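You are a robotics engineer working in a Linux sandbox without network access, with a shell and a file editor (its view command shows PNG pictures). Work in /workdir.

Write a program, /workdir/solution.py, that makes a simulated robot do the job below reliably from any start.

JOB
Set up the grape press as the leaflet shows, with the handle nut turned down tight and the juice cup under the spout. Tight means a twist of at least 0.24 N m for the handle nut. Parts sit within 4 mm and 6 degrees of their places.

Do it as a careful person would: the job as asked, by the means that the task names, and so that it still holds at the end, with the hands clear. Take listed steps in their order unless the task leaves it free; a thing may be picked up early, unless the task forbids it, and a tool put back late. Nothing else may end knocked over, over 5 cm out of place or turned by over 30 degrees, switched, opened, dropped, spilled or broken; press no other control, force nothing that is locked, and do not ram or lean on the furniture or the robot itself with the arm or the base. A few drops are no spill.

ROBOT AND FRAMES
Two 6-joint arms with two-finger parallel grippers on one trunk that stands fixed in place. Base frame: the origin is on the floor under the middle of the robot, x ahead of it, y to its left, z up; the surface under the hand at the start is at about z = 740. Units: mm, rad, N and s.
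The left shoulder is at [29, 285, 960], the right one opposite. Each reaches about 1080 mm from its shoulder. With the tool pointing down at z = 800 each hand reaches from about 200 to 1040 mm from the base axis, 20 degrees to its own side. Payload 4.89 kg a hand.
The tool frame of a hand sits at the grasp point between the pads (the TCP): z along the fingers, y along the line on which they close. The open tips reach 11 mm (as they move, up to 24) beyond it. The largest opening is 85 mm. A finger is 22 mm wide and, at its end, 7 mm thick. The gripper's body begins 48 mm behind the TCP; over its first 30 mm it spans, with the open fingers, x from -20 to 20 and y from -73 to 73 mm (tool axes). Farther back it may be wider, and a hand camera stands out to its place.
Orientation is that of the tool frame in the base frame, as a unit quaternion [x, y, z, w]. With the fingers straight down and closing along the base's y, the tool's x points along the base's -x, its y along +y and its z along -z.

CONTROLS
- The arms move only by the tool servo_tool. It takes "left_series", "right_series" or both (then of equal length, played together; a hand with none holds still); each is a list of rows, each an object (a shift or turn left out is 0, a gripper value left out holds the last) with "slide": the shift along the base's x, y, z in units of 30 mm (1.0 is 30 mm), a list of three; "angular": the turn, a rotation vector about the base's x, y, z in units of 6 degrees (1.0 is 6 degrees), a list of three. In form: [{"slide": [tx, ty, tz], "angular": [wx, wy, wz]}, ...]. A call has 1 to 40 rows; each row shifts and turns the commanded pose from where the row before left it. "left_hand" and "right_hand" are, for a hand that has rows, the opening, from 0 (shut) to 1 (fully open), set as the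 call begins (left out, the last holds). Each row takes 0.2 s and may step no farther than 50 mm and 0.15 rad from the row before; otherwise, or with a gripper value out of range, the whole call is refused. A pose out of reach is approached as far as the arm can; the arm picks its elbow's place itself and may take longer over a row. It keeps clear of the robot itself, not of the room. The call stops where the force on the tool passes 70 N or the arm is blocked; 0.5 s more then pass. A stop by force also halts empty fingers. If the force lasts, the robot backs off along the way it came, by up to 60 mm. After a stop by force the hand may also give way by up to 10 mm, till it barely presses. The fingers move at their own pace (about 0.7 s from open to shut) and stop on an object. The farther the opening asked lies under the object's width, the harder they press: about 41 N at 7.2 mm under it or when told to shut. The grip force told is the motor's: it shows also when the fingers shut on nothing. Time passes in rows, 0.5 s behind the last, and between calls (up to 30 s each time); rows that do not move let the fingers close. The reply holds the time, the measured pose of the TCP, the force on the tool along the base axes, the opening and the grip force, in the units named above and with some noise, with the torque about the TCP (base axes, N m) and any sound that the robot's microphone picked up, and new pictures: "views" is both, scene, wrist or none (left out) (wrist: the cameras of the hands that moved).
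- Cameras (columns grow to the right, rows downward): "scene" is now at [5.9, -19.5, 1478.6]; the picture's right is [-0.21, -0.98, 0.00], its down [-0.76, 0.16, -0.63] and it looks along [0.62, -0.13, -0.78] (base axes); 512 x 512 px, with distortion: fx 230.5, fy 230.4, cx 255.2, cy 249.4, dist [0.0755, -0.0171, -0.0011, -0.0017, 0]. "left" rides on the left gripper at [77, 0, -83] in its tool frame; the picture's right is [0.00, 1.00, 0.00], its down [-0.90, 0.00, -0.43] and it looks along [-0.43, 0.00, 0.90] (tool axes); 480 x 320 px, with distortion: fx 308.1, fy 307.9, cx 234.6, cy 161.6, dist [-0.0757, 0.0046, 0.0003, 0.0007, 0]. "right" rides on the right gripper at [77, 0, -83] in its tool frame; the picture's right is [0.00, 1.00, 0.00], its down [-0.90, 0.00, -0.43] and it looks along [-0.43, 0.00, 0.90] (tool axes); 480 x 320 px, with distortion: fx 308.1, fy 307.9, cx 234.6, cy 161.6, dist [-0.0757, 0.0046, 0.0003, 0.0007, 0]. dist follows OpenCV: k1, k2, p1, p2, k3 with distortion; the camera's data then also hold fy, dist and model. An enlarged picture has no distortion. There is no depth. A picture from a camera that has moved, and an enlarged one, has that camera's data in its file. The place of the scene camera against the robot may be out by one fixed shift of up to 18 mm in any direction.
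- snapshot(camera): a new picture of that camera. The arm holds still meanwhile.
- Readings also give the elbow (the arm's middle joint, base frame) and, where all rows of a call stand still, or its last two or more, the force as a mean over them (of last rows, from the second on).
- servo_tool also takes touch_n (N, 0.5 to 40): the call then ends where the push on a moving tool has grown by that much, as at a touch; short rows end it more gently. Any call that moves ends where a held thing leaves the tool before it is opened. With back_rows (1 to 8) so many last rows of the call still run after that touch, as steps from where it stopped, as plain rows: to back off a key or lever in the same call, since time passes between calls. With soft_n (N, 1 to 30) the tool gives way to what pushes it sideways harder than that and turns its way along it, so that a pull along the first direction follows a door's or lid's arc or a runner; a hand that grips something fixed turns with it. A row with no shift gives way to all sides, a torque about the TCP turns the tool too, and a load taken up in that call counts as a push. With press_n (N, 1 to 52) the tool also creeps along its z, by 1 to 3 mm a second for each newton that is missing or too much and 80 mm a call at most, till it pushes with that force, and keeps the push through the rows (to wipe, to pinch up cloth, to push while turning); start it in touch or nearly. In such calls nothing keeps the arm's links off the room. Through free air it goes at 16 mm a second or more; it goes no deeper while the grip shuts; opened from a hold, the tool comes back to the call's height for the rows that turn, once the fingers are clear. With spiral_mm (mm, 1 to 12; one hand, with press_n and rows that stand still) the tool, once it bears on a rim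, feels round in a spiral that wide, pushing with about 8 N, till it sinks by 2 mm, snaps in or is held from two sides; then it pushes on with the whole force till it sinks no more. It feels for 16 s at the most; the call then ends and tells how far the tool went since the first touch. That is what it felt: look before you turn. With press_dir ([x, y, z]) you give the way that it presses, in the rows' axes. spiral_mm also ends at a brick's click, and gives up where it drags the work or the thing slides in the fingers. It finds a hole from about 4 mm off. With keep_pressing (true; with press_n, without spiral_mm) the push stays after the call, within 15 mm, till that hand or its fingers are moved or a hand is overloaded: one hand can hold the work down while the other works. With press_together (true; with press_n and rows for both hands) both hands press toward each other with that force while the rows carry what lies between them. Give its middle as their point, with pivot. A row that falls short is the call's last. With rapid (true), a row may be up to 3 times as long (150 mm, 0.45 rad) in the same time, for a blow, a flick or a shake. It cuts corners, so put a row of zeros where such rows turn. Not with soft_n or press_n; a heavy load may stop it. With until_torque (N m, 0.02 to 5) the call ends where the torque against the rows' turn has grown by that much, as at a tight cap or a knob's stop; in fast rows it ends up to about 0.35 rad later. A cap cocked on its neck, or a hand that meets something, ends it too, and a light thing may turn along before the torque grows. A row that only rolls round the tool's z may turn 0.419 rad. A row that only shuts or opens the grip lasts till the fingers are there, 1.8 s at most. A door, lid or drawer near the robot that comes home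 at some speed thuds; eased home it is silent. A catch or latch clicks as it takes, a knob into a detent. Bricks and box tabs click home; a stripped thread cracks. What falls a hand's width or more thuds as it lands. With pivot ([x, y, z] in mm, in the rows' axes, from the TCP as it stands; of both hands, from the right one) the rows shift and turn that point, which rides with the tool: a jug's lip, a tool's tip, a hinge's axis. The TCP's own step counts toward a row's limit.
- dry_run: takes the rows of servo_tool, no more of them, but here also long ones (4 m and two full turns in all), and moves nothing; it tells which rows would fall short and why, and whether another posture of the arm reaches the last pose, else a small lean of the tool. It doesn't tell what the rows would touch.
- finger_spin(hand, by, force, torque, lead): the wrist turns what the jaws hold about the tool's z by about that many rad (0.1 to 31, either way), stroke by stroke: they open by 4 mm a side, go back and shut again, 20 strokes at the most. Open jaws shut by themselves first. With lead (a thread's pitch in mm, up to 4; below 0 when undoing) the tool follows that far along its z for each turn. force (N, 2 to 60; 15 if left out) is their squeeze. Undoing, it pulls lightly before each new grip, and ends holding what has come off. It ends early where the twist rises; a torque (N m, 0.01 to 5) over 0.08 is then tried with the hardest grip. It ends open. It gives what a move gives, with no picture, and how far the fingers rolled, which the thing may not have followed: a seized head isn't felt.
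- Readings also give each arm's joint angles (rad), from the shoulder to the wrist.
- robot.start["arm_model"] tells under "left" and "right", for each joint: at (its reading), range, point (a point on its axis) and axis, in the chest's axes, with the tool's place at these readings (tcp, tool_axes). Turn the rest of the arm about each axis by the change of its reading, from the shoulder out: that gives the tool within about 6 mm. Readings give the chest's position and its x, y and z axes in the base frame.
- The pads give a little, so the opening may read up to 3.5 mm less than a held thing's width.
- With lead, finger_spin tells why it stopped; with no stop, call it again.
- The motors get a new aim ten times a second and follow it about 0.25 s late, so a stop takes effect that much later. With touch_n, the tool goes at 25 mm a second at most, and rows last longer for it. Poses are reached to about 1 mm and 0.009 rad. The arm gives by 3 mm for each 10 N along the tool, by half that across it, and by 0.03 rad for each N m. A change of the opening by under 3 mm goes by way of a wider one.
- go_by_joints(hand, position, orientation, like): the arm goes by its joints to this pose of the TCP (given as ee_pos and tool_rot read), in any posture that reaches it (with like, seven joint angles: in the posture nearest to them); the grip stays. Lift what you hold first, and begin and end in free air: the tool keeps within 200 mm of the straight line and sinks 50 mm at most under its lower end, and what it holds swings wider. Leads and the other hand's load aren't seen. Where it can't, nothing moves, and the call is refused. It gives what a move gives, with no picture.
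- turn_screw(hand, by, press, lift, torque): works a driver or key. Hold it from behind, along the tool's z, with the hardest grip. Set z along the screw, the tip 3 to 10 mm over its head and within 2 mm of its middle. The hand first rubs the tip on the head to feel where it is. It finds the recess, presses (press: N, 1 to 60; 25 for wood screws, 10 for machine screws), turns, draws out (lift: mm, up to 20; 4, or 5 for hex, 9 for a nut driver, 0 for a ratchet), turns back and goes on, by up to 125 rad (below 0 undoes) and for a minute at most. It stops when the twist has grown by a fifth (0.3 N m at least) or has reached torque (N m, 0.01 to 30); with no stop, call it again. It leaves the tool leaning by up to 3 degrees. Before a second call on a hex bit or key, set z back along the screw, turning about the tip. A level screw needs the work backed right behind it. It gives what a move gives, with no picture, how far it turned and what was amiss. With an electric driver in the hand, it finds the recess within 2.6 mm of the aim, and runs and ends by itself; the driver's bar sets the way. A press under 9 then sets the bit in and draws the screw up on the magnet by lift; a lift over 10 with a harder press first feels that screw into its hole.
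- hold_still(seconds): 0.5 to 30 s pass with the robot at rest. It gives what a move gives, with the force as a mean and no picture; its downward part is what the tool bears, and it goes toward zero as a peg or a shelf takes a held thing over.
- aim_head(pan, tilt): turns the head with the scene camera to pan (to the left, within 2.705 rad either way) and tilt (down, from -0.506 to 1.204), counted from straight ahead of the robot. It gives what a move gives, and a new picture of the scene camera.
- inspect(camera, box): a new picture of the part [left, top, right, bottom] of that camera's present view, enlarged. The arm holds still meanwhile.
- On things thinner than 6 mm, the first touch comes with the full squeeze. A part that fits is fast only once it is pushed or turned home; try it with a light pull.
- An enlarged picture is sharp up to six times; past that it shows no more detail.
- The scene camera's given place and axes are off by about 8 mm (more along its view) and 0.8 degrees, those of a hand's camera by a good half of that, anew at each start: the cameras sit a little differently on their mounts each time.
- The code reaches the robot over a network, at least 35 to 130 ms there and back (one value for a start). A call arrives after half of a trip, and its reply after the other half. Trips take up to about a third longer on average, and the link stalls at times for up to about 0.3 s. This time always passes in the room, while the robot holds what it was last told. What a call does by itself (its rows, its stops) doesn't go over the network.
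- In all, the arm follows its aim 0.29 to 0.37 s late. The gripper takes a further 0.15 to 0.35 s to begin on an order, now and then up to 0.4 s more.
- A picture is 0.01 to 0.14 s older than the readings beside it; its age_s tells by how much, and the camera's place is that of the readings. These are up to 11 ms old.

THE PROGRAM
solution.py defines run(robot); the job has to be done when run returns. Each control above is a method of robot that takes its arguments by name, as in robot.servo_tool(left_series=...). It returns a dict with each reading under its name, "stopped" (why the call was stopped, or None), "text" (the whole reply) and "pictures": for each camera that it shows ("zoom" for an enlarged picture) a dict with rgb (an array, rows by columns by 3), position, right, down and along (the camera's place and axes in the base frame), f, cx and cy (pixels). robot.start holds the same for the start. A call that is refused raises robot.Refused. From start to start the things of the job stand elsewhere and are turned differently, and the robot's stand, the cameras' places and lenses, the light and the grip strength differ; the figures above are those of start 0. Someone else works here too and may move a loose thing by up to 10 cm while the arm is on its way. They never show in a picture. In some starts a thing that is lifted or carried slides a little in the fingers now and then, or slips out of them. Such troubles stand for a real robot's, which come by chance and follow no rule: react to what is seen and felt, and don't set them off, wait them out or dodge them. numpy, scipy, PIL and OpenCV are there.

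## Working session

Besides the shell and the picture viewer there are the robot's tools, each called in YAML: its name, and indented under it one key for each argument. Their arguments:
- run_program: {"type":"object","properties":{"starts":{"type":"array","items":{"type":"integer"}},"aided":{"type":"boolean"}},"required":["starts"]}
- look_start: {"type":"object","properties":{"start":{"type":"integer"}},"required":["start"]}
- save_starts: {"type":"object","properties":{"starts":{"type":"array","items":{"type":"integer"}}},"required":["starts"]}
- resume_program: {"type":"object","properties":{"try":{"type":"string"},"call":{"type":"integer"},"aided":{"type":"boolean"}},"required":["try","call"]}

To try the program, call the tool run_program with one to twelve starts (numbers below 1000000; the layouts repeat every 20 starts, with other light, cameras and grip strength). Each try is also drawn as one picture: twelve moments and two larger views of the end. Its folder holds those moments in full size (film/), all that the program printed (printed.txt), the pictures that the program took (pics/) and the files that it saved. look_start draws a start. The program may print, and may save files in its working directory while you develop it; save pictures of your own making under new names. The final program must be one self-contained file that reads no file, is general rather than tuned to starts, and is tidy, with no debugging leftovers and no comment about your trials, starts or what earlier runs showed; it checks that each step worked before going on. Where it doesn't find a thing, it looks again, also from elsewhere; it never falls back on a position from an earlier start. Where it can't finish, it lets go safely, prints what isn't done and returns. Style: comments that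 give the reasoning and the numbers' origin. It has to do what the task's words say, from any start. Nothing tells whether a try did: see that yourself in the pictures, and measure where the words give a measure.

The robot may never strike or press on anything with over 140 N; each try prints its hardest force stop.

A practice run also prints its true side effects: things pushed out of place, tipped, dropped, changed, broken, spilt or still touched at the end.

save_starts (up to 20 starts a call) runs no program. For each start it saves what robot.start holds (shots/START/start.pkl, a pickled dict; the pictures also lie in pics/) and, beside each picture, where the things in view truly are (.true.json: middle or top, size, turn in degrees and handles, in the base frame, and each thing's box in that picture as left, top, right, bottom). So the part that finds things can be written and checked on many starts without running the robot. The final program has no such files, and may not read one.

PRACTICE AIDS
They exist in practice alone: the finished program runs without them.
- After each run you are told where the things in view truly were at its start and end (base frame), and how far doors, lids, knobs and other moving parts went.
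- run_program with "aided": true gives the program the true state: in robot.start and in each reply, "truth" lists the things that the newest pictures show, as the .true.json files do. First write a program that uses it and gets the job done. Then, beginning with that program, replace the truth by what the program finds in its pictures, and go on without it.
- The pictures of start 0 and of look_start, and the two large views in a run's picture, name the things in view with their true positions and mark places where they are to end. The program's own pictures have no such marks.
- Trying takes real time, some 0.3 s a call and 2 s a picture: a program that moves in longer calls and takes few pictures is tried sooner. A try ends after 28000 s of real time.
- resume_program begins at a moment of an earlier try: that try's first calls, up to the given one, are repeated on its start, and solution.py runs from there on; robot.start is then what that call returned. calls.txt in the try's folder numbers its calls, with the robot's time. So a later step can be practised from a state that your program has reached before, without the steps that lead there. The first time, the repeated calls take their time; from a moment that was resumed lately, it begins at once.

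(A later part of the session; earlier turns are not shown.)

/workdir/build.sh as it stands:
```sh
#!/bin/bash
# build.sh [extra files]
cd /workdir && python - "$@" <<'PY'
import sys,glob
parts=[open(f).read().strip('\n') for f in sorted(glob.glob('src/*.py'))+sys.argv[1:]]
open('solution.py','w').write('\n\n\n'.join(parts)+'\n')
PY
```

run_program:
  starts: [308]

```text
start 308: the program ran to its end; ended at 464 s after 186 calls; force stops 0; side effects: none; picture: runs/040_start308/film.png
truly, at the start (base frame, mm): strainer disc middle [653.0, 214.0, 752.0], turned 174.0 degrees; pressing plate middle [708.0, -287.0, 771.0], turned 78.0 degrees; oak spacer middle [656.0, 108.0, 755.0], turned -178.0 degrees; oak spacer middle [611.0, 36.0, 755.0], turned -69.0 degrees; thrust washer middle [668.0, -84.0, 744.0], turned 111.0 degrees; oak stave middle [762.0, 167.0, 801.0], turned -168.0 degrees; oak stave middle [802.0, 176.0, 801.0], turned -168.0 degrees; oak stave middle [841.0, 184.0, 801.0], turned -168.0 degrees; oak stave middle [880.0, 192.0, 801.0], turned -168.0 degrees; oak stave middle [919.0, 200.0, 801.0], turned -168.0 degrees; oak stave middle [773.0, 116.0, 801.0], turned -168.0 degrees; oak stave middle [812.0, 125.0, 801.0], turned -168.0 degrees; oak stave middle [851.0, 133.0, 801.0], turned -168.0 degrees; oak stave middle [891.0, 141.0, 801.0], turned -168.0 degrees; basket hoop middle [879.0, -256.0, 751.0], turned 99.0 degrees; juice cup middle [724.0, -166.0, 761.0], turned 125.0 degrees
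truly, at the end (base frame, mm): strainer disc middle [653.0, 214.0, 752.0], turned 174.0 degrees; pressing plate middle [708.0, -287.0, 771.0], turned 78.0 degrees; oak spacer middle [656.0, 108.0, 755.0], turned -178.0 degrees; oak spacer middle [611.0, 36.0, 755.0], turned -69.0 degrees; thrust washer middle [667.0, -85.0, 744.0], turned 107.0 degrees; oak stave middle [762.0, 167.0, 801.0], turned -168.0 degrees; oak stave middle [773.0, 116.0, 801.0], turned -168.0 degrees; basket hoop middle [879.0, -256.0, 751.0], turned 99.0 degrees; juice cup middle [725.0, -165.0, 761.0], turned 118.0 degrees; handle nut middle [611.0, -220.0, 751.0], turned 100.0 degrees; white worm middle [620.0, 626.0, 766.0], turned 90.0 degrees; swan spout middle [645.0, -512.0, 753.0], turned 153.0 degrees; worm rest middle [620.0, 615.0, 751.0], turned -90.0 degrees; mill crank middle [655.0, 425.0, 752.0], turned 0.0 degrees; beech pusher middle [725.0, 550.0, 796.0], turned 90.0 degrees
thrust washer: it stood at [669. -86. 738.], with no room for the usual hold [68]
OK thrust washer 94
handle nut: it stood at [ 613. -222.  739.], with no room for the usual hold [115]
OK handle nut 137
juice cup: it stood at [ 725. -166.  740.], with no room for the usual hold [160]
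OK juice cup 185
The press is set up. [185]
```

```bash
cd /workdir && ./build.sh dev/trace.py && cat src/20_pic.py
```

```text
# ---------------------------------------------------------------- pictures and outlines

def sample(image, uv):
    uv = np.clip(np.nan_to_num(uv), -1e4, 1e4).astype(np.float32)
    return cv2.remap(image, uv[..., 0], uv[..., 1], cv2.INTER_LINEAR,
                     borderMode=cv2.BORDER_REPLICATE)


# Hues as (log red/green, log green/blue) against the table, and how far they may stray.
COLOURS = {"oak": ((0.23, 0.35), (0.11, 0.14)), "brass": ((0.10, 0.55), (0.20, 0.30)),
           "red": ((0.95, 0.05), (0.70, 0.22)), "steel": ((0.0, 0.0), (0.12, 0.10)),
           "cream": ((0.02, 0.10), (0.10, 0.13))}


class Picture:
    """A picture with its camera model.

    mount is the camera's error, a shift and a turn, and cast is the hue it gives the table."""

    def __init__(self, data, mount=np.zeros(6), cast=None):
        self.rgb = np.asarray(data["rgb"]).astype(np.float32)
        self.f = np.array([data["f"], data.get("fy", data["f"])], float)
        self.c = np.array([data["cx"], data["cy"]], float)
        self.dist = np.array(data.get("dist", np.zeros(5)), float)
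        self.given_p = np.array(data["position"], float)
        self.given_R = Rotation.from_matrix(
            np.array([data["right"], data["down"], data["along"]], float).T).as_matrix()
        self.set_mount(mount)
        self.balls = None       # the gripper's, for a hand camera
        log = np.log(cv2.GaussianBlur(self.rgb, (0, 0), 0.8) + 8)
        self.hue, self.cast = log[..., :2] - log[..., 1:], cast
        if cast is None:
            # All else here is warmer than the grey table, so the coolest pixels tell the cast.
            lit = self.hue[log[..., 1] > np.percentile(log[..., 1], 40)]
            self.cast = np.median(lit[lit.sum(1) <= np.percentile(lit.sum(1), 35)], axis=0)
        # The square root evens out the grain between dark and bright faces.
        self.tone = cv2.GaussianBlur(np.sqrt(self.rgb + 4) * 16, (0, 0), 0.8)

    def colour(self, name):
        """For each pixel, 0 to 1: how near its hue is to that colour's."""
        middle, spread = COLOURS[name]
        off = (self.hue - self.cast - middle) / spread
        return np.exp(-0.5 * ((off * off) ** 2).sum(-1)).astype(np.float32)

    def share_of(self, name, points):
        """How much of these points shows that colour."""
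        uv = self.project(points)
        return float((sample(self.colour(name), uv[None])[0] * self.shows(uv, 0)).mean())

    def set_mount(self, mount):
        self.p = self.given_p + self.given_R @ mount[:3]
        self.R = self.given_R @ Rotation.from_rotvec(np.radians(mount[3:])).as_matrix()

    def project(self, points):
        d = (np.asarray(points, float) - self.p) @ self.R
        # Points behind or far beside the camera are sent well outside the picture.
        x = np.clip(d[..., :2] / np.maximum(d[..., 2:], 1e-3), -1.6, 1.6)
        if self.dist.any():
            k1, k2, p1, p2, k3 = self.dist
            a, b = x[..., 0], x[..., 1]
            r2 = a * a + b * b
            g = 1 + r2 * (k1 + r2 * (k2 + r2 * k3))
            x = np.stack([a * g + 2 * p1 * a * b + p2 * (r2 + 2 * a * a),
                          b * g + p1 * (r2 + 2 * b * b) + 2 * p2 * a * b], -1)
        return x * self.f + self.c

    def shows(self, uv, border=3):
        size = np.array(self.rgb.shape[1::-1])
        return np.all((uv >= border) & (uv < size - 1 - border), axis=-1)

    def pixel(self, point):
        """The size of a pixel at that point, in mm."""
        return float((point - self.p) @ self.R[:, 2] / self.f[0])


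class Outline:
    """Points on edges, each with the edge's direction."""

    def __init__(self, points, tangents):
        self.points, self.tangents = np.asarray(points, float), np.asarray(tangents, float)

    def __add__(self, other):
        return Outline(np.vstack([self.points, other.points]),
                       np.vstack([self.tangents, other.tangents]))

    def __getitem__(self, keep):
        return Outline(self.points[keep], self.tangents[keep])

    def placed(self, p, R=np.eye(3)):
        return Outline(self.points @ R.T + p, self.tangents @ R.T)


def joined(outlines):
    return sum(outlines[1:], outlines[0])


def circle(radius, z, count=48):
    a = (np.arange(count) + 0.5) * 2 * np.pi / count
    return Outline(np.c_[radius * np.cos(a), radius * np.sin(a), np.full(count, z)],
                   np.c_[-np.sin(a), np.cos(a), np.zeros(count)])


def line(a, b, count):
    """Points on the middle part of a straight edge, away from its corners."""
    a, b = np.array(a, float), np.array(b, float)
    share = (np.arange(count)[:, None] + 1.0) / (count + 1)
    return Outline(a + share * (b - a), np.tile(unit(b - a), (count, 1)))


def rectangle(long, short, z):
    x, y = long / 2, short / 2
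    return joined([line((-x, s * y, z), (x, s * y, z), 6) + line((s * x, -y, z), (s * x, y, z), 3)
                   for s in (1, -1)])


def find_edges(pic, outline, reach):
    """Looks across each outline point, reach pixels either way, for the nearest strong edge.

    Gives the edges' pixels, their normals, and where there was one."""
    uv = pic.project(outline.points)
    t = pic.project(outline.points + 0.5 * outline.tangents) - uv + 1e-9
    normal = unit(np.c_[-t[:, 1], t[:, 0]])
    steps = np.arange(-reach - 1.0, reach + 1.01, 0.5)
    profile = sample(pic.tone, uv[:, None] + steps[None, :, None] * normal[:, None])
    slope = np.linalg.norm(profile[:, 2:] - profile[:, :-2], axis=-1)
    steps, middle = steps[2:-2], slope[:, 1:-1]
    peaks = (middle >= slope[:, :-2]) & (middle >= slope[:, 2:])
    k = (peaks * np.sqrt(middle) * np.exp(-0.5 * (steps / reach) ** 2)).argmax(1)
    i = np.arange(len(k))
    a, b, c = slope[i, k], slope[i, k + 1], slope[i, k + 2]
    fine = np.clip(0.5 * (a - c) / np.minimum(a - 2 * b + c, -1e-6), -1, 1)
    found = peaks[i, k] & (b > 3.0) & pic.shows(uv)     # 3 lies just over the grain's slope
    return uv + (steps[k] + 0.5 * fine)[:, None] * normal, normal, found


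def fit(pic, model, guess, leeway, reaches):
    """Moves the numbers in guess till the outline model(numbers) lies on the picture's edges.

    leeway is how far each number is expected to be off, and reaches are the search widths in
    pixels, pass by pass. Gives the numbers and the share of points that lie on an edge."""
    x = np.zeros(len(guess))        # in units of the leeway
    for reach in reaches:
        uv, normal, found = find_edges(pic, model(guess + x * leeway), reach)
        drawn = np.array([pic.project(model(guess + (x + step) * leeway).points)
                          for step in np.vstack([np.zeros(len(x)), 0.05 * np.eye(len(x))])])
        misses = ((drawn - uv) * normal).sum(-1)[:, found]
        slopes, step = (misses[1:] - misses[0]) / 0.05, np.zeros(len(x))
        for spread in np.maximum(0.5, reach / np.array([1, 2, 3, 4, 4, 4])):
            # Far misses count little, and as neighbours err alike, four count as one reading.
            weights = slopes / (4 * (spread ** 2 + (misses[0] + step @ slopes) ** 2))
            step = -np.linalg.solve(weights @ slopes.T + np.eye(len(x)), weights @ misses[0] + x)
        x = x + step
    hits = np.abs(misses[0] + step @ slopes) < max(0.9, reach / 2)
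    return guess + x * leeway, float(hits.sum() / max(pic.shows(drawn[0]).sum(), 20))


class Map:
    """A square of the table, redrawn from one picture as if seen from straight above."""

    def __init__(self, pic, centre, half, cell):
        self.pic, self.cell, self.fields = pic, cell, {}
        side = np.arange(-half, half + cell / 2, cell)
        self.xy = np.stack(np.meshgrid(centre[0] + side, centre[1] + side, indexing="ij"), -1)

    def level(self, image, z):
        """The image laid on the plane at height z; 0 where the picture does not reach."""
        uv = self.pic.project(np.dstack([self.xy, np.full(self.xy.shape[:2], z)]))
        shown = self.pic.shows(uv, 1)
        values = sample(image, uv)
        return values * (shown[..., None] if values.ndim == 3 else shown), shown

    def edge_field(self, z):
        """Edge directions as doubled angles, so that dark-light and light-dark count alike."""
        if z not in self.fields:
            tone, shown = self.level(self.pic.tone, z)
            gx, gy = np.gradient(cv2.GaussianBlur(tone, (0, 0), 0.6), axis=(0, 1))
            inside = cv2.erode(shown.astype(np.uint8), np.ones((7, 7), np.uint8))
            weight = inside / ((gx * gx + gy * gy).sum(-1) + 12.0)
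            self.fields[z] = [(part.sum(-1) * weight).astype(np.float32)
                              for part in (gx * gx - gy * gy, 2 * gx * gy)]
        return self.fields[z]

    def gather(self, field, points, weights):
        """For each cell, the weighted sum of the field at these offsets from it."""
        cells = np.round(points[:, :2] / self.cell).astype(int)
        half = np.abs(cells).max()
        kernel = np.zeros((2 * half + 1,) * 2, np.float32)
        np.add.at(kernel, tuple((cells + half).T), weights)
        return cv2.filter2D(field, -1, kernel, borderType=cv2.BORDER_CONSTANT)

    def match(self, outline):
        """How well the outline, shifted to each cell, lies on edges: 1 at best."""
        score = 0.0
        heights = np.round(outline.points[:, 2], 1)
        for z in np.unique(heights):
            part = outline[heights == z]
            tx, ty = part.tangents[:, 0], part.tangents[:, 1]
            for field, weights in zip(self.edge_field(z), (ty * ty - tx * tx, -2 * tx * ty)):
                score = score + self.gather(field, part.points, weights)
        return score / len(heights)

    def peaks(self, score, count, spacing):
        """The best cells, at least spacing apart, as (score, xy)."""
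        score, found = score.copy(), []
        for _ in range(count):
            i = np.unravel_index(score.argmax(), score.shape)
            found.append((float(score[i]), self.xy[i]))
            score[np.linalg.norm(self.xy - self.xy[i], axis=-1) < spacing] = -1
        return found


# The ring's top: its two rims and the ten sockets, which lie 18 degrees off the spout.
SOCKET_RING = joined(
    [circle(RING_IN, 0), circle(RING_OUT, 0)]
    + [rectangle(STAVE_W + 0.6, STAVE_T + 0.6, 0).placed(SOCKET_R * way(a), rot(a + 90))
       for a in range(18, 360, 36)])


def pan_candidates(pic):
    """The places ahead of the robot that look most like a red dish of the pan's size."""
    top = Map(pic, (700, 0), 700, 5.0)
    dish = np.vstack([circle(r, 0, 2 * r).points for r in range(5, int(PAN_R), 5)])
    score = top.gather(top.level(pic.colour("red"), TABLE + RING)[0], dish, 1 / len(dish))
    return [np.r_[xy, TABLE + RING] for value, xy in top.peaks(score, 3, 150) if value > 0.4]


def find_ring(pic, near, half):
    """The socket ring's middle and yaw (up to a multiple of 36) in one picture, or None."""
    top, fits = Map(pic, near, half + 80, 1.25), []
    # An uncalibrated camera may see the ring some 15 mm too high or too low.
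    for z in near[2] + np.array([0, 8, -8, 16, -16]):
        score, xy, yaw = max((top.peaks(top.match(SOCKET_RING.placed(z * UP, rot(yaw))), 1, 0)[0]
                              + (yaw,) for yaw in range(-18, 18, 3)), key=lambda found: found[0])
        ring, share = fit(pic, lambda x: SOCKET_RING.placed(x[:3], rot(x[3])),
                          np.r_[xy, z, yaw], np.array([8, 8, 15, 3.0]), (4, 3, 2, 2))
        fits.append((score * share, ring))
    quality, ring = max(fits, key=lambda found: found[0])
    # Off the ring, under half the outline lies along edges, and under 0.4 of it on them.
    return ring if quality > 0.25 else None


def calibrate(pics, rings):
    """Fits the camera's mount and the ring's place together to views from several sides.

    Gives the mount, the ring (x, y, z, yaw) and the median miss in pixels."""
    edges = [find_edges(pic, SOCKET_RING.placed(ring[:3], rot(ring[3])), 2)
             for pic, ring in zip(pics, rings)]
    # Each view numbered the sockets by its own yaw.
    turns = [36 * round((ring[3] - rings[0][3]) / 36) for ring in rings]
    leeway = np.array([5, 5, 5, 0.5, 0.5, 0.5])     # the task's figures for a hand camera

    # A view's given place is unsteady by 0.1 mm, so each may also slide by half a pixel.
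    leeway = np.r_[leeway, np.full(4, np.inf), np.full(2 * len(pics), 0.5)]

    def misses(x):
        off = []
        for pic, (uv, normal, found), turn, slide in zip(pics, edges, turns, x[10:].reshape(-1, 2)):
            pic.set_mount(x[:6])
            points = SOCKET_RING.placed(x[6:9], rot(x[9] + turn)).points
            off.append(((pic.project(points) + slide - uv) * normal).sum(1)[found])
        return np.concatenate(off + [0.4 * x / leeway])

    x = least_squares(misses, np.r_[np.zeros(6), rings[0], np.zeros(2 * len(pics))]).x
    x = least_squares(misses, x, loss="soft_l1", f_scale=0.5).x
    return x[:6], x[6:10], float(max(np.median(np.abs(misses(x))), np.abs(x[10:]).max() / 4))
```

run_program:
  starts: [209,308,317]

```text
start 209: the program ran to its end; ended at 1043 s after 475 calls; force stops 0; side effects: none; picture: runs/041_start209/film.png
truly, at the start (base frame, mm): strainer disc middle [530.0, 169.0, 752.0], turned 102.0 degrees; pressing plate middle [579.0, -322.0, 771.0], turned 91.0 degrees; oak spacer middle [544.0, -74.0, 755.0], turned -178.0 degrees; oak spacer middle [533.0, -2.0, 755.0], turned -14.0 degrees; thrust washer middle [492.0, -149.0, 744.0], turned 87.0 degrees; oak stave middle [647.0, 111.0, 801.0], turned -167.0 degrees; oak stave middle [686.0, 119.0, 801.0], turned -167.0 degrees; oak stave middle [725.0, 128.0, 801.0], turned -167.0 degrees; oak stave middle [764.0, 137.0, 801.0], turned -167.0 degrees; oak stave middle [803.0, 145.0, 801.0], turned -167.0 degrees; oak stave middle [658.0, 60.0, 801.0], turned -167.0 degrees; oak stave middle [697.0, 68.0, 801.0], turned -167.0 degrees; oak stave middle [736.0, 77.0, 801.0], turned -167.0 degrees; oak stave middle [775.0, 86.0, 801.0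], turned -167.0 degrees; oak stave middle [814.0, 95.0, 801.0], turned -167.0 degrees; basket hoop middle [746.0, -298.0, 751.0], turned -106.0 degrees
truly, at the end (base frame, mm): strainer disc middle [730.0, -90.0, 812.0], turned 81.0 degrees; pressing plate middle [730.0, -90.0, 855.0], turned 106.0 degrees; oak spacer middle [730.0, -89.0, 931.0], turned -179.0 degrees; oak spacer middle [730.0, -90.0, 901.0], turned -64.0 degrees; thrust washer middle [730.0, -90.0, 950.0], turned 106.0 degrees; oak stave middle [786.0, -108.0, 855.0], turned -108.0 degrees; oak stave middle [674.0, -71.0, 855.0], turned -108.0 degrees; oak stave middle [786.0, -71.0, 855.0], turned 108.0 degrees; oak stave middle [730.0, -149.0, 855.0], turned 180.0 degrees; oak stave middle [765.0, -42.0, 855.0], turned 144.0 degrees; oak stave middle [765.0, -137.0, 855.0], turned -144.0 degrees; oak stave middle [695.0, -42.0, 855.0], turned -144.0 degrees; oak stave middle [674.0, -108.0, 855.0], turned 108.0 degrees; oak stave middle [730.0, -31.0, 855.0], turned -180.0 degrees; oak stave middle [695.0, -138.0, 855.0], turned 144.0 degrees; basket hoop middle [730.0, -90.0, 901.0], turned -90.0 degrees
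The handle nut holds 0.60 N m. [457]
The press is set up. [474]

start 308: the program ran to its end; ended at 1104 s after 493 calls; force stops 0; side effects: none; picture: runs/041_start308/film.png
truly, at the start (base frame, mm): strainer disc middle [653.0, 214.0, 752.0], turned 174.0 degrees; pressing plate middle [708.0, -287.0, 771.0], turned 78.0 degrees; oak spacer middle [656.0, 108.0, 755.0], turned -178.0 degrees; oak spacer middle [611.0, 36.0, 755.0], turned -69.0 degrees; thrust washer middle [668.0, -84.0, 744.0], turned 111.0 degrees; oak stave middle [762.0, 167.0, 801.0], turned -168.0 degrees; oak stave middle [802.0, 176.0, 801.0], turned -168.0 degrees; oak stave middle [841.0, 184.0, 801.0], turned -168.0 degrees; oak stave middle [880.0, 192.0, 801.0], turned -168.0 degrees; oak stave middle [919.0, 200.0, 801.0], turned -168.0 degrees; oak stave middle [773.0, 116.0, 801.0], turned -168.0 degrees; oak stave middle [812.0, 125.0, 801.0], turned -168.0 degrees; oak stave middle [851.0, 133.0, 801.0], turned -168.0 degrees; oak stave middle [891.0, 141.0, 801.0], turned -168.0 degrees; basket hoop middle [879.0, -256.0, 751.0], turned 99.0 degrees; juice cup middle [724.0, -166.0, 761.0], turned 125.0 degrees
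truly, at the end (base frame, mm): pressing plate middle [830.0, -39.0, 855.0], turned 96.0 degrees; oak spacer middle [830.0, -40.0, 931.0], turned 172.0 degrees; oak spacer middle [830.0, -39.0, 901.0], turned -79.0 degrees; oak stave middle [865.0, -88.0, 855.0], turned -144.0 degrees; oak stave middle [886.0, -22.0, 855.0], turned 108.0 degrees; oak stave middle [830.0, -99.0, 855.0], turned 180.0 degrees; oak stave middle [774.0, -58.0, 855.0], turned 108.0 degrees; oak stave middle [830.0, 19.0, 855.0], turned 180.0 degrees; oak stave middle [886.0, -58.0, 855.0], turned -108.0 degrees; oak stave middle [774.0, -22.0, 855.0], turned -108.0 degrees; oak stave middle [795.0, 7.0, 855.0], turned -144.0 degrees; oak stave middle [865.0, 8.0, 855.0], turned 144.0 degrees; oak stave middle [796.0, -88.0, 855.0], turned 144.0 degrees; basket hoop middle [829.0, -40.0, 901.0], turned 115.0 degrees; juice cup middle [704.0, -40.0, 761.0], turned 115.0 degrees; handle nut middle [830.0, -40.0, 965.0], turned 167.0 degrees
strainer disc: the fingers have closed on less than they held [54]
pressing plate: it is not where it was seen [81]
The handle nut holds 0.56 N m. [474]
The press is set up. [492]

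start 317: the program ran to its end; ended at 1000 s after 445 calls; force stops 0; side effects: none; picture: runs/041_start317/film.png
truly, at the start (base frame, mm): strainer disc middle [594.0, 261.0, 752.0], turned 41.0 degrees; pressing plate middle [647.0, -215.0, 771.0], turned 99.0 degrees; oak spacer middle [619.0, -23.0, 755.0], turned -89.0 degrees; oak spacer middle [591.0, 56.0, 755.0], turned 101.0 degrees; thrust washer middle [611.0, 139.0, 744.0], turned -129.0 degrees; oak stave middle [719.0, 290.0, 801.0], turned 167.0 degrees; oak stave middle [758.0, 281.0, 801.0], turned 167.0 degrees; oak stave middle [797.0, 272.0, 801.0], turned 167.0 degrees; oak stave middle [836.0, 264.0, 801.0], turned 167.0 degrees; oak stave middle [875.0, 255.0, 801.0], turned 167.0 degrees; oak stave middle [708.0, 239.0, 801.0], turned 167.0 degrees; oak stave middle [747.0, 230.0, 801.0], turned 167.0 degrees; oak stave middle [786.0, 222.0, 801.0], turned 167.0 degrees; oak stave middle [825.0, 213.0, 801.0], turned 167.0 degrees; oak stave middle [864.0, 204.0, 801.0], turned 167.0 degrees; basket hoop middle [822.0, -183.0, 751.0], turned 98.0 degrees
truly, at the end (base frame, mm): pressing plate middle [780.0, 10.0, 855.0], turned 119.0 degrees; oak spacer middle [780.0, 10.0, 931.0], turned -139.0 degrees; oak spacer middle [781.0, 10.0, 901.0], turned 90.0 degrees; oak stave middle [815.0, -38.0, 855.0], turned -144.0 degrees; oak stave middle [745.0, 58.0, 855.0], turned -144.0 degrees; oak stave middle [836.0, 28.0, 855.0], turned 108.0 degrees; oak stave middle [745.0, -38.0, 855.0], turned 144.0 degrees; oak stave middle [814.0, 57.0, 855.0], turned 144.0 degrees; oak stave middle [836.0, -8.0, 855.0], turned -108.0 degrees; oak stave middle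 [724.0, 28.0, 855.0], turned 72.0 degrees; oak stave middle [724.0, -8.0, 855.0], turned 108.0 degrees; oak stave middle [780.0, -49.0, 855.0], turned 180.0 degrees; basket hoop middle [779.0, 9.0, 901.0], turned 105.0 degrees; juice cup middle [655.0, 10.0, 761.0], turned 146.0 degrees; handle nut middle [780.0, 10.0, 965.0], turned 161.0 degrees; swan spout middle [595.0, -462.0, 753.0], turned 153.0 degrees
The handle nut holds 0.70 N m. [426]
The press is set up. [444]
```

View /workdir/runs/041_start209/film.png

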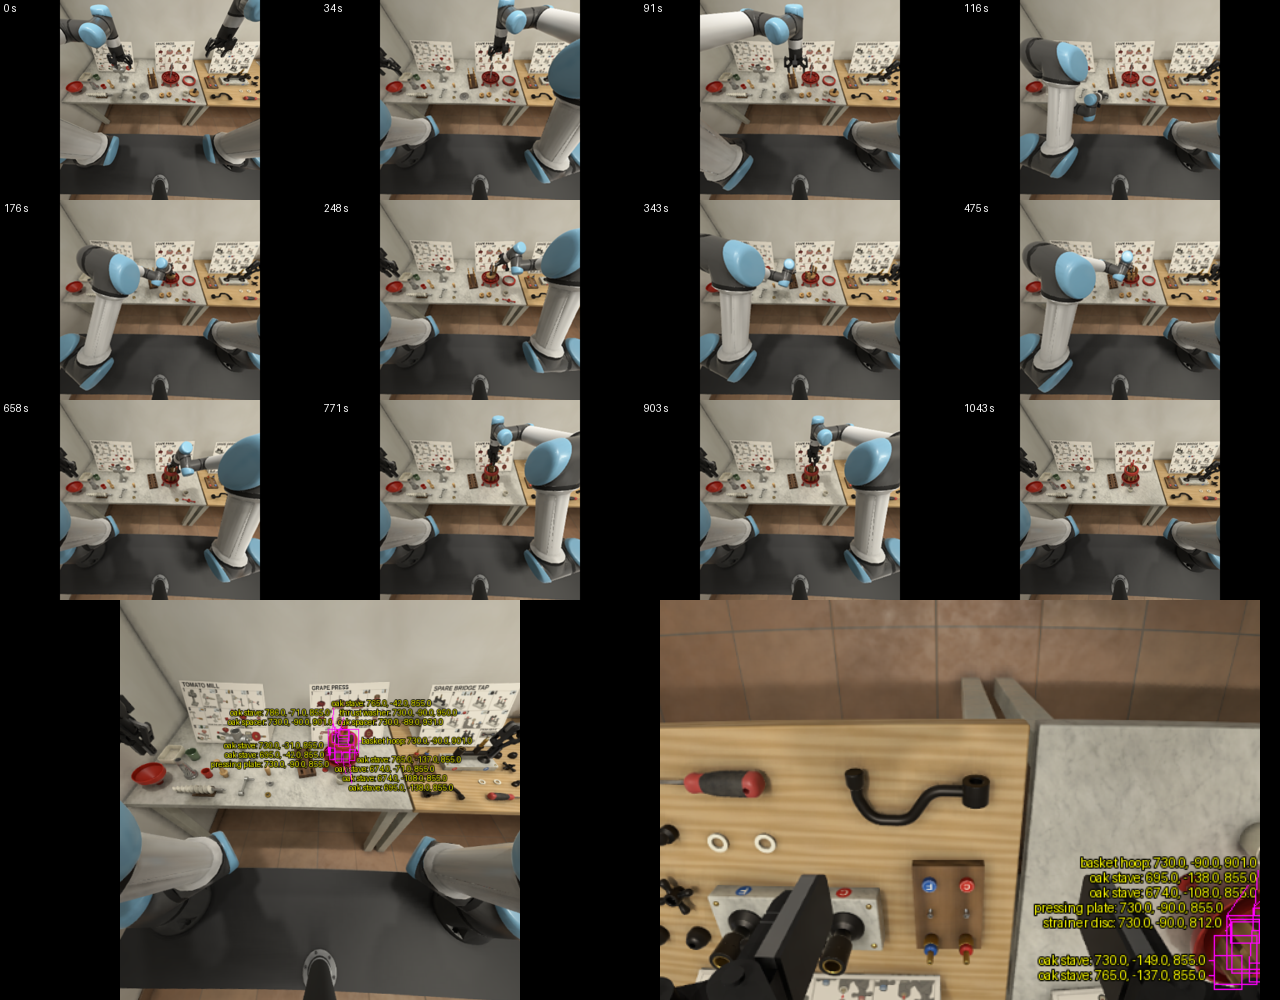

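```bash
cd /workdir && cat src/30_parts.py src/32_lying.py; ls runs/041_start209 runs/041_start209/film; grep -n "sight\|cal " runs/041_start*/trace.txt | cut -c1-170
```

```text
# ---------------------------------------------------------------- the parts

class Kind:
    """What a part looks like. Its own frame lies in the middle of its underside.

    It is made of tiers, which are cones (bottom, top, radius there, radius there, bore), and of
    boxes (half length, half width, top). edges show from anywhere above, the face points have
    its colour, and period is its symmetry in yaw (0: round)."""

    def __init__(self, name, colour, face, tiers=(), boxes=(), edges=None, period=0):
        self.name, self.colour, self.face = name, colour, face.points
        self.tiers, self.boxes, self.period = tiers, boxes, period
        tops = [rim(radius, top) for _, top, _, radius, _ in tiers]
        mouth = [rim(bore, top) for _, top, _, _, bore in tiers[-1:]]
        self.edges = joined(tops + mouth + ([edges] if edges else []))
        self.radius = float(np.hypot(*self.edges.points[:, :2].T).max())
        self.height = max([tier[1] for tier in tiers] + [box[2] for box in boxes])
        self.size = max(self.radius, self.height / 2)
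        # Points inside it, which have its colour from any side.
        self.core = (self.face * (1, 1, 0) + tiers[0][1] / 2 * UP if tiers
                     else line((0, 0, 0), self.height * UP, 12).points)

    def hull(self):
        """Points on its outside, under 20 mm apart."""
        rims = [circle(r, z, int(r / 2) + 4).points for bottom, top, low, high, bore in self.tiers
                for r in np.arange(max(low, high), bore, -19) for z in (bottom, top)]
        faces = [[(x, y, z)] for length, width, top in self.boxes for y in (-width, width)
                 for x in np.linspace(-length, length, int(length / 10) + 2)
                 for z in np.linspace(0, top, int(top / 20) + 2)]
        return np.vstack(rims + faces)

    def contains(self, points):
        """Which points lie in it by over 0.3 mm."""
        x, y, z = np.moveaxis(points, -1, 0)
        r, inside = np.hypot(x, y), np.zeros(x.shape, bool)
        for bottom, top, low, high, bore in self.tiers:
            depth = np.interp(z, (bottom, top), (low, high)) - r
            inside |= np.min([z - bottom, top - z, depth, high - bore - depth], 0) > 0.3
        return inside

    def outline(self, eye):
        """The edges that show from this point of its own frame, with its sides' contours."""
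        parts = [self.edges]
        for bottom, top, low, high, _ in self.tiers:
            parts.append(rim(low, bottom))
            aside = np.degrees(np.arccos(min(1.0, high / np.hypot(*eye[:2]))))
            for u in (way(bearing(eye) + aside), way(bearing(eye) - aside)):
                if top - bottom > 10 and aside:
                    parts.append(line(low * u + bottom * UP, high * u + top * UP,
                                      int(top - bottom) // 3))
        outline = joined(parts)
        rays = unit(eye - outline.points)[:, None] * np.arange(1.0, 150.0)[:, None]
        return outline[~self.contains(outline.points[:, None] + rays).any(1)]


class Bar(Kind):
    """A part that is one box with rounded edges."""

    def outline(self, eye):
        half = np.array(self.boxes[0]) / (1, 1, 2)
        eye = eye - half[2] * UP
        parts = []
        for i, j, k in ((0, 1, 2), (1, 2, 0), (2, 0, 1)):
            for signs in ((1, 1), (1, -1), (-1, 1), (-1, -1)):
                # An edge makes a contour where just one of its two faces shows; the rounding
                # draws the contour in toward the hidden face.
                shown = [sign * eye[axis] > half[axis] for axis, sign in zip((j, k), signs)]
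                if shown[0] != shown[1]:
                    middle = np.zeros(3)
                    middle[[j, k]] = signs * half[[j, k]]
                    towards = unit((eye - middle)[[j, k]])
                    out = np.array([-towards[1], towards[0]])
                    middle[[j, k]] += ROUNDING * (out * np.sign(out @ signs) - signs)
                    along = np.eye(3)[i] * (half[i] - ROUNDING)
                    parts.append(line(middle - along, middle + along, int(10 + half[i] / 8)))
        return joined(parts).placed(half[2] * UP)


def rim(radius, z):
    return circle(radius, z, int(12 + radius))


ROUNDING = 2.5
STAVE = Bar("oak stave", "oak", line((-13, 0, STAVE_L), (13, 0, STAVE_L), 3),
            boxes=[(STAVE_W / 2, STAVE_T / 2, STAVE_L)],
            edges=rectangle(STAVE_W - 0.2, STAVE_T - 0.2, STAVE_L), period=180)


def rack_kind(slots):
    """The rack with staves in these slots; its base is 206 by 92."""
    base = [line((-103, 46 * s, RACK_TOP), (103, 46 * s, RACK_TOP), 16)
            + line((103 * s, -46, RACK_TOP), (103 * s, 46, RACK_TOP), 8) for s in (1, -1)]
    tops = [STAVE.edges.placed([x, y, RACK_FLOOR]) for x, y in slots]
    face = Outline(*[np.vstack([STAVE.face + (x, y, RACK_FLOOR) for x, y in slots])] * 2)
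    return Kind("stave rack", "oak", face, boxes=[(103, 46, RACK_TOP)], edges=joined(base + tops),
                period=180 if len(slots) == len(RACK_SLOTS) else 360)


def handle_end(side):
    """The edges of one of the nut's two arms and of the ball on it."""
    ball = circle(8, 11, 12)
    return (joined([line((18 * side, y, 11), (46 * side, y, 11), 6) for y in (-5, 5)])
            + ball[ball.points[:, 0] * side > -5].placed([NUT_ARM * side, 0, 0]))


NUT_ARM = 54.3      # from the hub's middle to a ball's
STRAINER = Kind("strainer disc", "steel", circle(32, 3),
                [(0, 3, 47, 47, 6.6), (3, 24, 12, 12, 6.6)])
PLATE = Kind("pressing plate", "oak", circle(38, 15),
             [(0, 15.2, 47, 47, 6.4), (15.2, 61.4, 12.8, 12.8, 6.4)])
HOOP = Kind("basket hoop", "red", circle(60, 23), [(0, 23, 72, 68, 52.7)])
SPACER = Kind("oak spacer", "oak", circle(16, 30), [(0, 30, 24, 24, 7.8)])
WASHER = Kind("thrust washer", "brass", circle(13, 8), [(0, 8, 18, 18, 7.2)])
CUP = Kind("juice cup", "cream", circle(24.6, 42, 12) + circle(15, 42, 36),
           [(0, 42.2, 22.8, 26, 23.3)])
NUT = Kind("handle nut", "red",
           line((-60, 0, 16), (-8, 0, 16), 8) + line((8, 0, 16), (60, 0, 16), 8),
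           [(0, 22, 15, 15, 6.2)], [(NUT_ARM + 8, 8, 19)], handle_end(1) + handle_end(-1), 180)
RACK = rack_kind(RACK_SLOTS)


class Sighting:
    """A part seen at place (the middle of its underside), turned by yaw."""

    def __init__(self, kind, place, yaw, quality=1.0):
        self.kind, self.place, self.yaw, self.quality = kind, place, yaw, quality

    def hull(self, margin=0.0):
        """Points round it, that much farther out."""
        points = self.kind.hull()
        points[:, :2] *= 1 + margin / self.kind.radius
        return points @ rot(self.yaw).T + self.place

    def solids(self):
        return ([solid(self.place, max(low, high), bottom, top, bore)
                 for bottom, top, low, high, bore in self.kind.tiers]
                + [solid(self.place, 0, 0, top, 0, self.yaw, half)
                   for *half, top in self.kind.boxes])


def unhidden(pic, points, balls):
    """Which points the camera sees past these balls, which are grown to close their gaps."""
    rays, centres = points - pic.p, balls[:, :3] - pic.p
    depth = unit(rays) @ centres.T
    aside = np.sqrt(np.maximum((centres ** 2).sum(1) - depth ** 2, 0))
    before = (depth > 30) & (depth < np.linalg.norm(rays, axis=1)[:, None] + 8)
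    return ~(before & (aside < balls[:, 3] + 4)).any(1)


def locate(pic, kind, place, R, leeway, reach=3.0, pivot=None):
    """Fits a part's pose to its edges. Gives its place, its axes and the share of edges seen.

    leeway is how far it may be shifted along its own axes and turned about them, through pivot;
    reach is how far off its edges may lie, in mm."""
    pivot = place if pivot is None else pivot
    outline = kind.outline(R.T @ (pic.p - place))
    if pic.balls is not None:
        outline = outline[unhidden(pic, outline.points @ R.T + place, pic.balls)]
    leeway = np.array(leeway, float)
    free = leeway > 0

    def pose(numbers):
        x = np.zeros(6)
        x[free] = numbers
        turn = Rotation.from_rotvec(R @ x[3:], degrees=True).as_matrix()
        return pivot + turn @ (place - pivot) + R @ x[:3], turn @ R

    pixel = pic.pixel(place + R[:, 2] * kind.height / 2)
    x, share = fit(pic, lambda x: outline.placed(*pose(x)), np.zeros(free.sum()), leeway[free],
                   np.maximum(2.0, np.array([reach, reach / 2, reach / 4, 0.5]) / pixel))
    return *pose(x), share


def locate_held(pic, kind, place, R, tcp):
    """As locate, for a part in the fingers: it may have slid down or swung about the pads."""
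    if kind is STAVE:
        return locate_held_stave(pic, place, R)
    # The hoop is pinched on its sloping rim, which tips it sideways by some 5 degrees.
    rolls = (0, 6, -6) if kind is HOOP else (0,)
    leeway = (2, 1, 4, 4 if kind is HOOP else 1, 2, 1 * bool(kind.period))
    fits = []
    for slide, roll, swing in product((0, -5, -10), rolls, (0, -5, 5)):
        turn = Rotation.from_rotvec(R @ (roll, swing, 0), degrees=True).as_matrix()
        guess = tcp + turn @ (place - tcp) + slide * UP
        fits.append(locate(pic, kind, guess, turn @ R, leeway, 4, tcp))

    # From one view a swing with a slide looks much like no change. A part hangs under the pads
    # and seldom swings, so such a pose has to match clearly better to be believed.
    def belief(found):
        seen, turned, share = found
        swing = np.degrees(abs(turned[:, 2] @ R[:, 0]))
        return share - 0.005 * np.linalg.norm(seen - place) - 0.03 * swing

    return max(fits, key=belief)


def locate_held_stave(pic, place, R):
    """The camera sees a held stave edge-on: its top tells the slide, and its foot the swing."""
    heights = np.arange(-30, STAVE_L + 20, 0.25)
    lines = np.array([[(-STAVE_W / 2, y, z) for z in heights] for y in (-2.5, 0, 2.5)])
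    uv, middle = pic.project(lines @ R.T + place), len(heights) // 2
    rows, tone = uv[1, :, 1], sample(pic.tone, uv)
    # Its top face is unevenly lit, but oak has much less blue than the wall or the leaflet.
    blue = tone[:, middle:, 2].max(0)
    top = middle + np.argmax(blue > 0.6 * blue.max() + 0.4 * blue[0])
    # Its foot may show against more oak, but the wood's own grain has slopes under 8.
    slope = np.linalg.norm(np.gradient(tone, rows, axis=1), axis=2).max(0)
    foot = middle - np.argmax(slope[middle::-1] > 8)
    foot -= np.argmax(slope[foot::-1][:10])
    pads = place + (STAVE_L - 10) * R[:, 2]
    corners = np.array([[0.7 - STAVE_W / 2, 0, 0.7], [STAVE_W / 2 - 1.8, 0, STAVE_L]])     # rounded

    def pose(slide, swing):
        turn = Rotation.from_rotvec(swing * R[:, 1], degrees=True).as_matrix()
        return pads + turn @ (place - pads) - slide * R[:, 2], turn @ R

    def misses(x):
        seen, turned = pose(*x)
        return pic.project(corners @ turned.T + seen)[:, 1] - rows[[foot, top]]

    slide, swing = least_squares(misses, np.zeros(2)).x
    # The pads hold its last 20 mm, so anything beyond these bounds is not the stave.
    return *pose(slide, swing), float(-3 < slide < 17 and abs(swing) < 12)


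def refine(pic, kind, place, yaw, reach=3.0):
    """Fits a standing part's place. The quality is the share of its edges and colour seen."""
    leeway = (2, 2, 0, 0, 0, 2 * bool(kind.period))
    place, R, share = locate(pic, kind, place, rot(yaw), leeway, reach)
    colour = pic.share_of(kind.colour, kind.face @ R.T + place)
    return Sighting(kind, place, bearing(R[:, 0]), share * min(1.0, colour / 0.7))


def find(top, kind, level, count=3):
    """The best sightings of this kind on a map, standing at that height."""
    face, _ = top.level(top.pic.colour(kind.colour), level + kind.face[0, 2])
    # Between two yaws the outermost edge moves by two cells.
    turns = int(np.ceil(kind.period / np.degrees(2 * top.cell / kind.radius))) or 1
    best, best_yaw = np.zeros(face.shape), np.zeros(face.shape)
    for yaw in np.arange(turns) * kind.period / turns:
        R = rot(yaw)
        score = (np.maximum(top.match(kind.edges.placed(level * UP, R)), 0)
                 * top.gather(face, kind.face @ R.T, 1 / len(kind.face)))
        best_yaw[score > best] = yaw
        best = np.maximum(best, score)
    found = []
    for score, xy in top.peaks(best, count, min(kind.radius, 30)):
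        if score > 0.2:
            yaw = best_yaw[np.all(top.xy == xy, axis=-1)][0]
            found.append(refine(top.pic, kind, np.r_[xy, level], yaw, 2.0))
            found[-1].quality = np.sqrt(found[-1].quality * score)
    return sorted(found, key=lambda sighting: -sighting.quality)




# ---------------------------------------------------------------- parts that lie any way up

EITHER_END_UP = (STAVE, SPACER, WASHER, NUT)


def postures(kind):
    """Axes for the ways in which it can lie, so close that its edges move by 8 mm at most."""
    step = min(15.0, np.degrees(8 / kind.size))
    spins = {STAVE: range(0, 180, 45), NUT: range(0, 180, 20)}.get(kind, (0,))
    # The hoop's two sides cannot be told apart by their outline; it is taken as right way up.
    most = 90 if kind in (*EITHER_END_UP, HOOP) else 180
    return [rot(yaw, lean) @ rot(spin) for lean in np.linspace(0, most, int(most / step) + 2)
            for yaw in np.arange(0, 360, step / max(np.sin(np.radians(lean)), 0.01))
            for spin in spins]


def match_postures(pics, kind, near, table, vacant):
    """For each posture, its best score and place, with its middle within 50 mm of near.

    Pictures and outlines are laid on the level plane through near, where any shift of the part
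    is a shift in that plane. vacant tells which middles are not taken by a known part."""
    def laid(pic, points):
        return pic.p + (points - pic.p) * (near[2] - pic.p[2]) / (points[..., 2:] - pic.p[2])

    cell, half = 2.5, kind.height / 2 * UP
    side = np.arange(-50, 51, cell)
    middles = np.stack(np.meshgrid(side, side, side), -1).reshape(len(side), -1, 3) + near
    maps = [Map(pic, near, kind.size + 80, cell) for pic in pics]
    colours = [top.level(top.pic.colour(kind.colour), near[2])[0] for top in maps]
    cells = [(laid(top.pic, middles)[..., 1::-1] - top.xy[0, 0, ::-1]) / cell for top in maps]
    hull, free = kind.hull() - half, vacant(middles)
    for R in postures(kind):
        place, score = near - R @ half, 0.0
        for pic, top, colour, where in zip(pics, maps, colours, cells):
            edges = kind.outline(R.T @ (pic.p - place)).placed(place, R)
            points, ahead = laid(pic, edges.points), laid(pic, edges.points + edges.tangents)
            match = top.match(Outline(points - near * (1, 1, 0), unit(ahead - points + 1e-9)))
            tint = top.gather(colour, laid(pic, kind.core @ R.T + place) - near, 1 / len(kind.core))
            score = score + sample(np.maximum(match, 0) * tint, where)
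        score *= free & (middles[..., 2] + (hull @ R[2]).min() > table - 4)
        yield score.max(), middles.reshape(-1, 3)[score.argmax()] - R @ half, R


def distinct(matches, count):
    """The best of these matches that are more than a fit's reach from each other."""
    best = []
    for _, place, R in sorted(matches, key=lambda match: -match[0]):
        if len(best) < count and all(np.linalg.norm(place - other) > 12 or tilt(R.T @ turned) > 20
                                     or abs(R[2, 0] - turned[2, 0]) > 0.5
                                     for other, turned in best):
            best.append((place, R))
    return best


def find_lying(pics, kind, near, table, others):
    """The quality, place and axes of the part that shows best in three views of near.

    others are the solids of the known parts of its kind."""
    def vacant(middles):
        return gaps(middles, others) > (3 if kind is STAVE else 10)     # 10: past any bore

    def fitted(place, R, leeway):
        # One view leaves the depth open, so the views take turns.
        shares = []
        for reach, pic in product((6, 4, 4), pics):
            place, R, share = locate(pic, kind, place, R, leeway, reach, place + R @ half)
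            colour = pic.share_of(kind.colour, kind.core @ R.T + place)
            shares.append(share * min(1.0, colour / 0.7))
        # The press or the rack may hide it from one of the views.
        return np.mean(sorted(shares[-3:])[1:]) * vacant(place + R @ half), place, R

    def evidence(found):
        # A pose that hides the hub behind the disc has less to miss, so edges count by number;
        # up to 0.4 of them match by chance.
        quality, place, R = found
        outlines = [kind.outline(R.T @ (pic.p - place)) for pic in pics]
        return (quality - 0.4) * len(joined(outlines).points)

    half, leeway = kind.height / 2 * UP, (2, 2, 2, 3, 3, 6 * bool(kind.period))
    matches = distinct(match_postures(pics, kind, near, table, vacant), 16)
    quality, place, R = max((fitted(*match, leeway) for match in matches), key=evidence)
    middle = place + R @ half
    if kind is STAVE and middle[2] < table + STAVE_T and abs(R[2, 1]) > 0.95:
        # So low it can only lie flat, which fixes its slope better than the pictures do.
        R = rot(bearing(R[:, 2]) + 90, 0, 90)
        place = np.r_[middle[:2], table + STAVE_T / 2] - R @ half
        _, place, R = fitted(place, R, (2, 0, 2, 0, 2, 0))
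    return quality, place, R
runs/041_start209:
calls.txt
film
film.png
log.pkl
pics
printed.txt
solution.py
trace.txt

runs/041_start209/film:
00_0s.png
01_34s.png
02_91s.png
03_116s.png
04_176s.png
05_248s.png
06_343s.png
07_475s.png
08_658s.png
09_771s.png
10_903s.png
11_1043s.png
runs/041_start209/trace.txt:1:[16 t27] cal left [-0.3  0.  -3.  -0.1 -0.1 -0.1] [729.6 -90.  820.6  -0. ]
runs/041_start209/trace.txt:2:[30 t51] cal right [ -0.2  -2.6 -17.3  -0.1  -0.1  -0. ] [730.5 -90.2 820.8   0. ]
runs/041_start209/trace.txt:70:[347 t726] sight handle nut [1.6 0.4 0. ] 0.81
runs/041_start209/trace.txt:73:[457 t1003] sight handle nut [-0.56 -0.31  0.  ] 0.67
runs/041_start209/trace.txt:79:[474 t1040] sight juice cup [-0.27 -0.08  0.  ] 0.63
runs/041_start308/trace.txt:1:[16 t26] cal left [-1.6 -2.1 -5.7  0.6  0.5  0.5] [829.7 -40.3 820.8  -0.1]
runs/041_start308/trace.txt:2:[30 t50] cal right [-0.5  0.4 -6.1 -0.3 -0.1  0. ] [830.6 -40.7 820.8  -0. ]
runs/041_start308/trace.txt:87:[371 t801] sight handle nut [3.1 1.1 0. ] 0.71
runs/041_start308/trace.txt:90:[474 t1064] sight handle nut [-0.79 -0.4   0.  ] 0.62
runs/041_start308/trace.txt:96:[492 t1101] sight juice cup [-0.4   0.34  0.  ] 0.62
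runs/041_start317/trace.txt:1:[16 t26] cal left [-1.7  3.9  0.3 -0.   0.2  0.2] [779.7  10.5 820.1   0. ]
runs/041_start317/trace.txt:2:[30 t51] cal right [-0.6 -0.7  4.4 -0.2  0.3  0.1] [779.3   9.8 820.8  -0. ]
runs/041_start317/trace.txt:69:[326 t700] sight handle nut [ 2.7 -1.   0. ] 0.68
runs/041_start317/trace.txt:72:[426 t959] sight handle nut [-0.25  0.33  0.  ] 0.66
runs/041_start317/trace.txt:78:[444 t996] sight juice cup [-0.23  0.55  0.  ] 0.66
```

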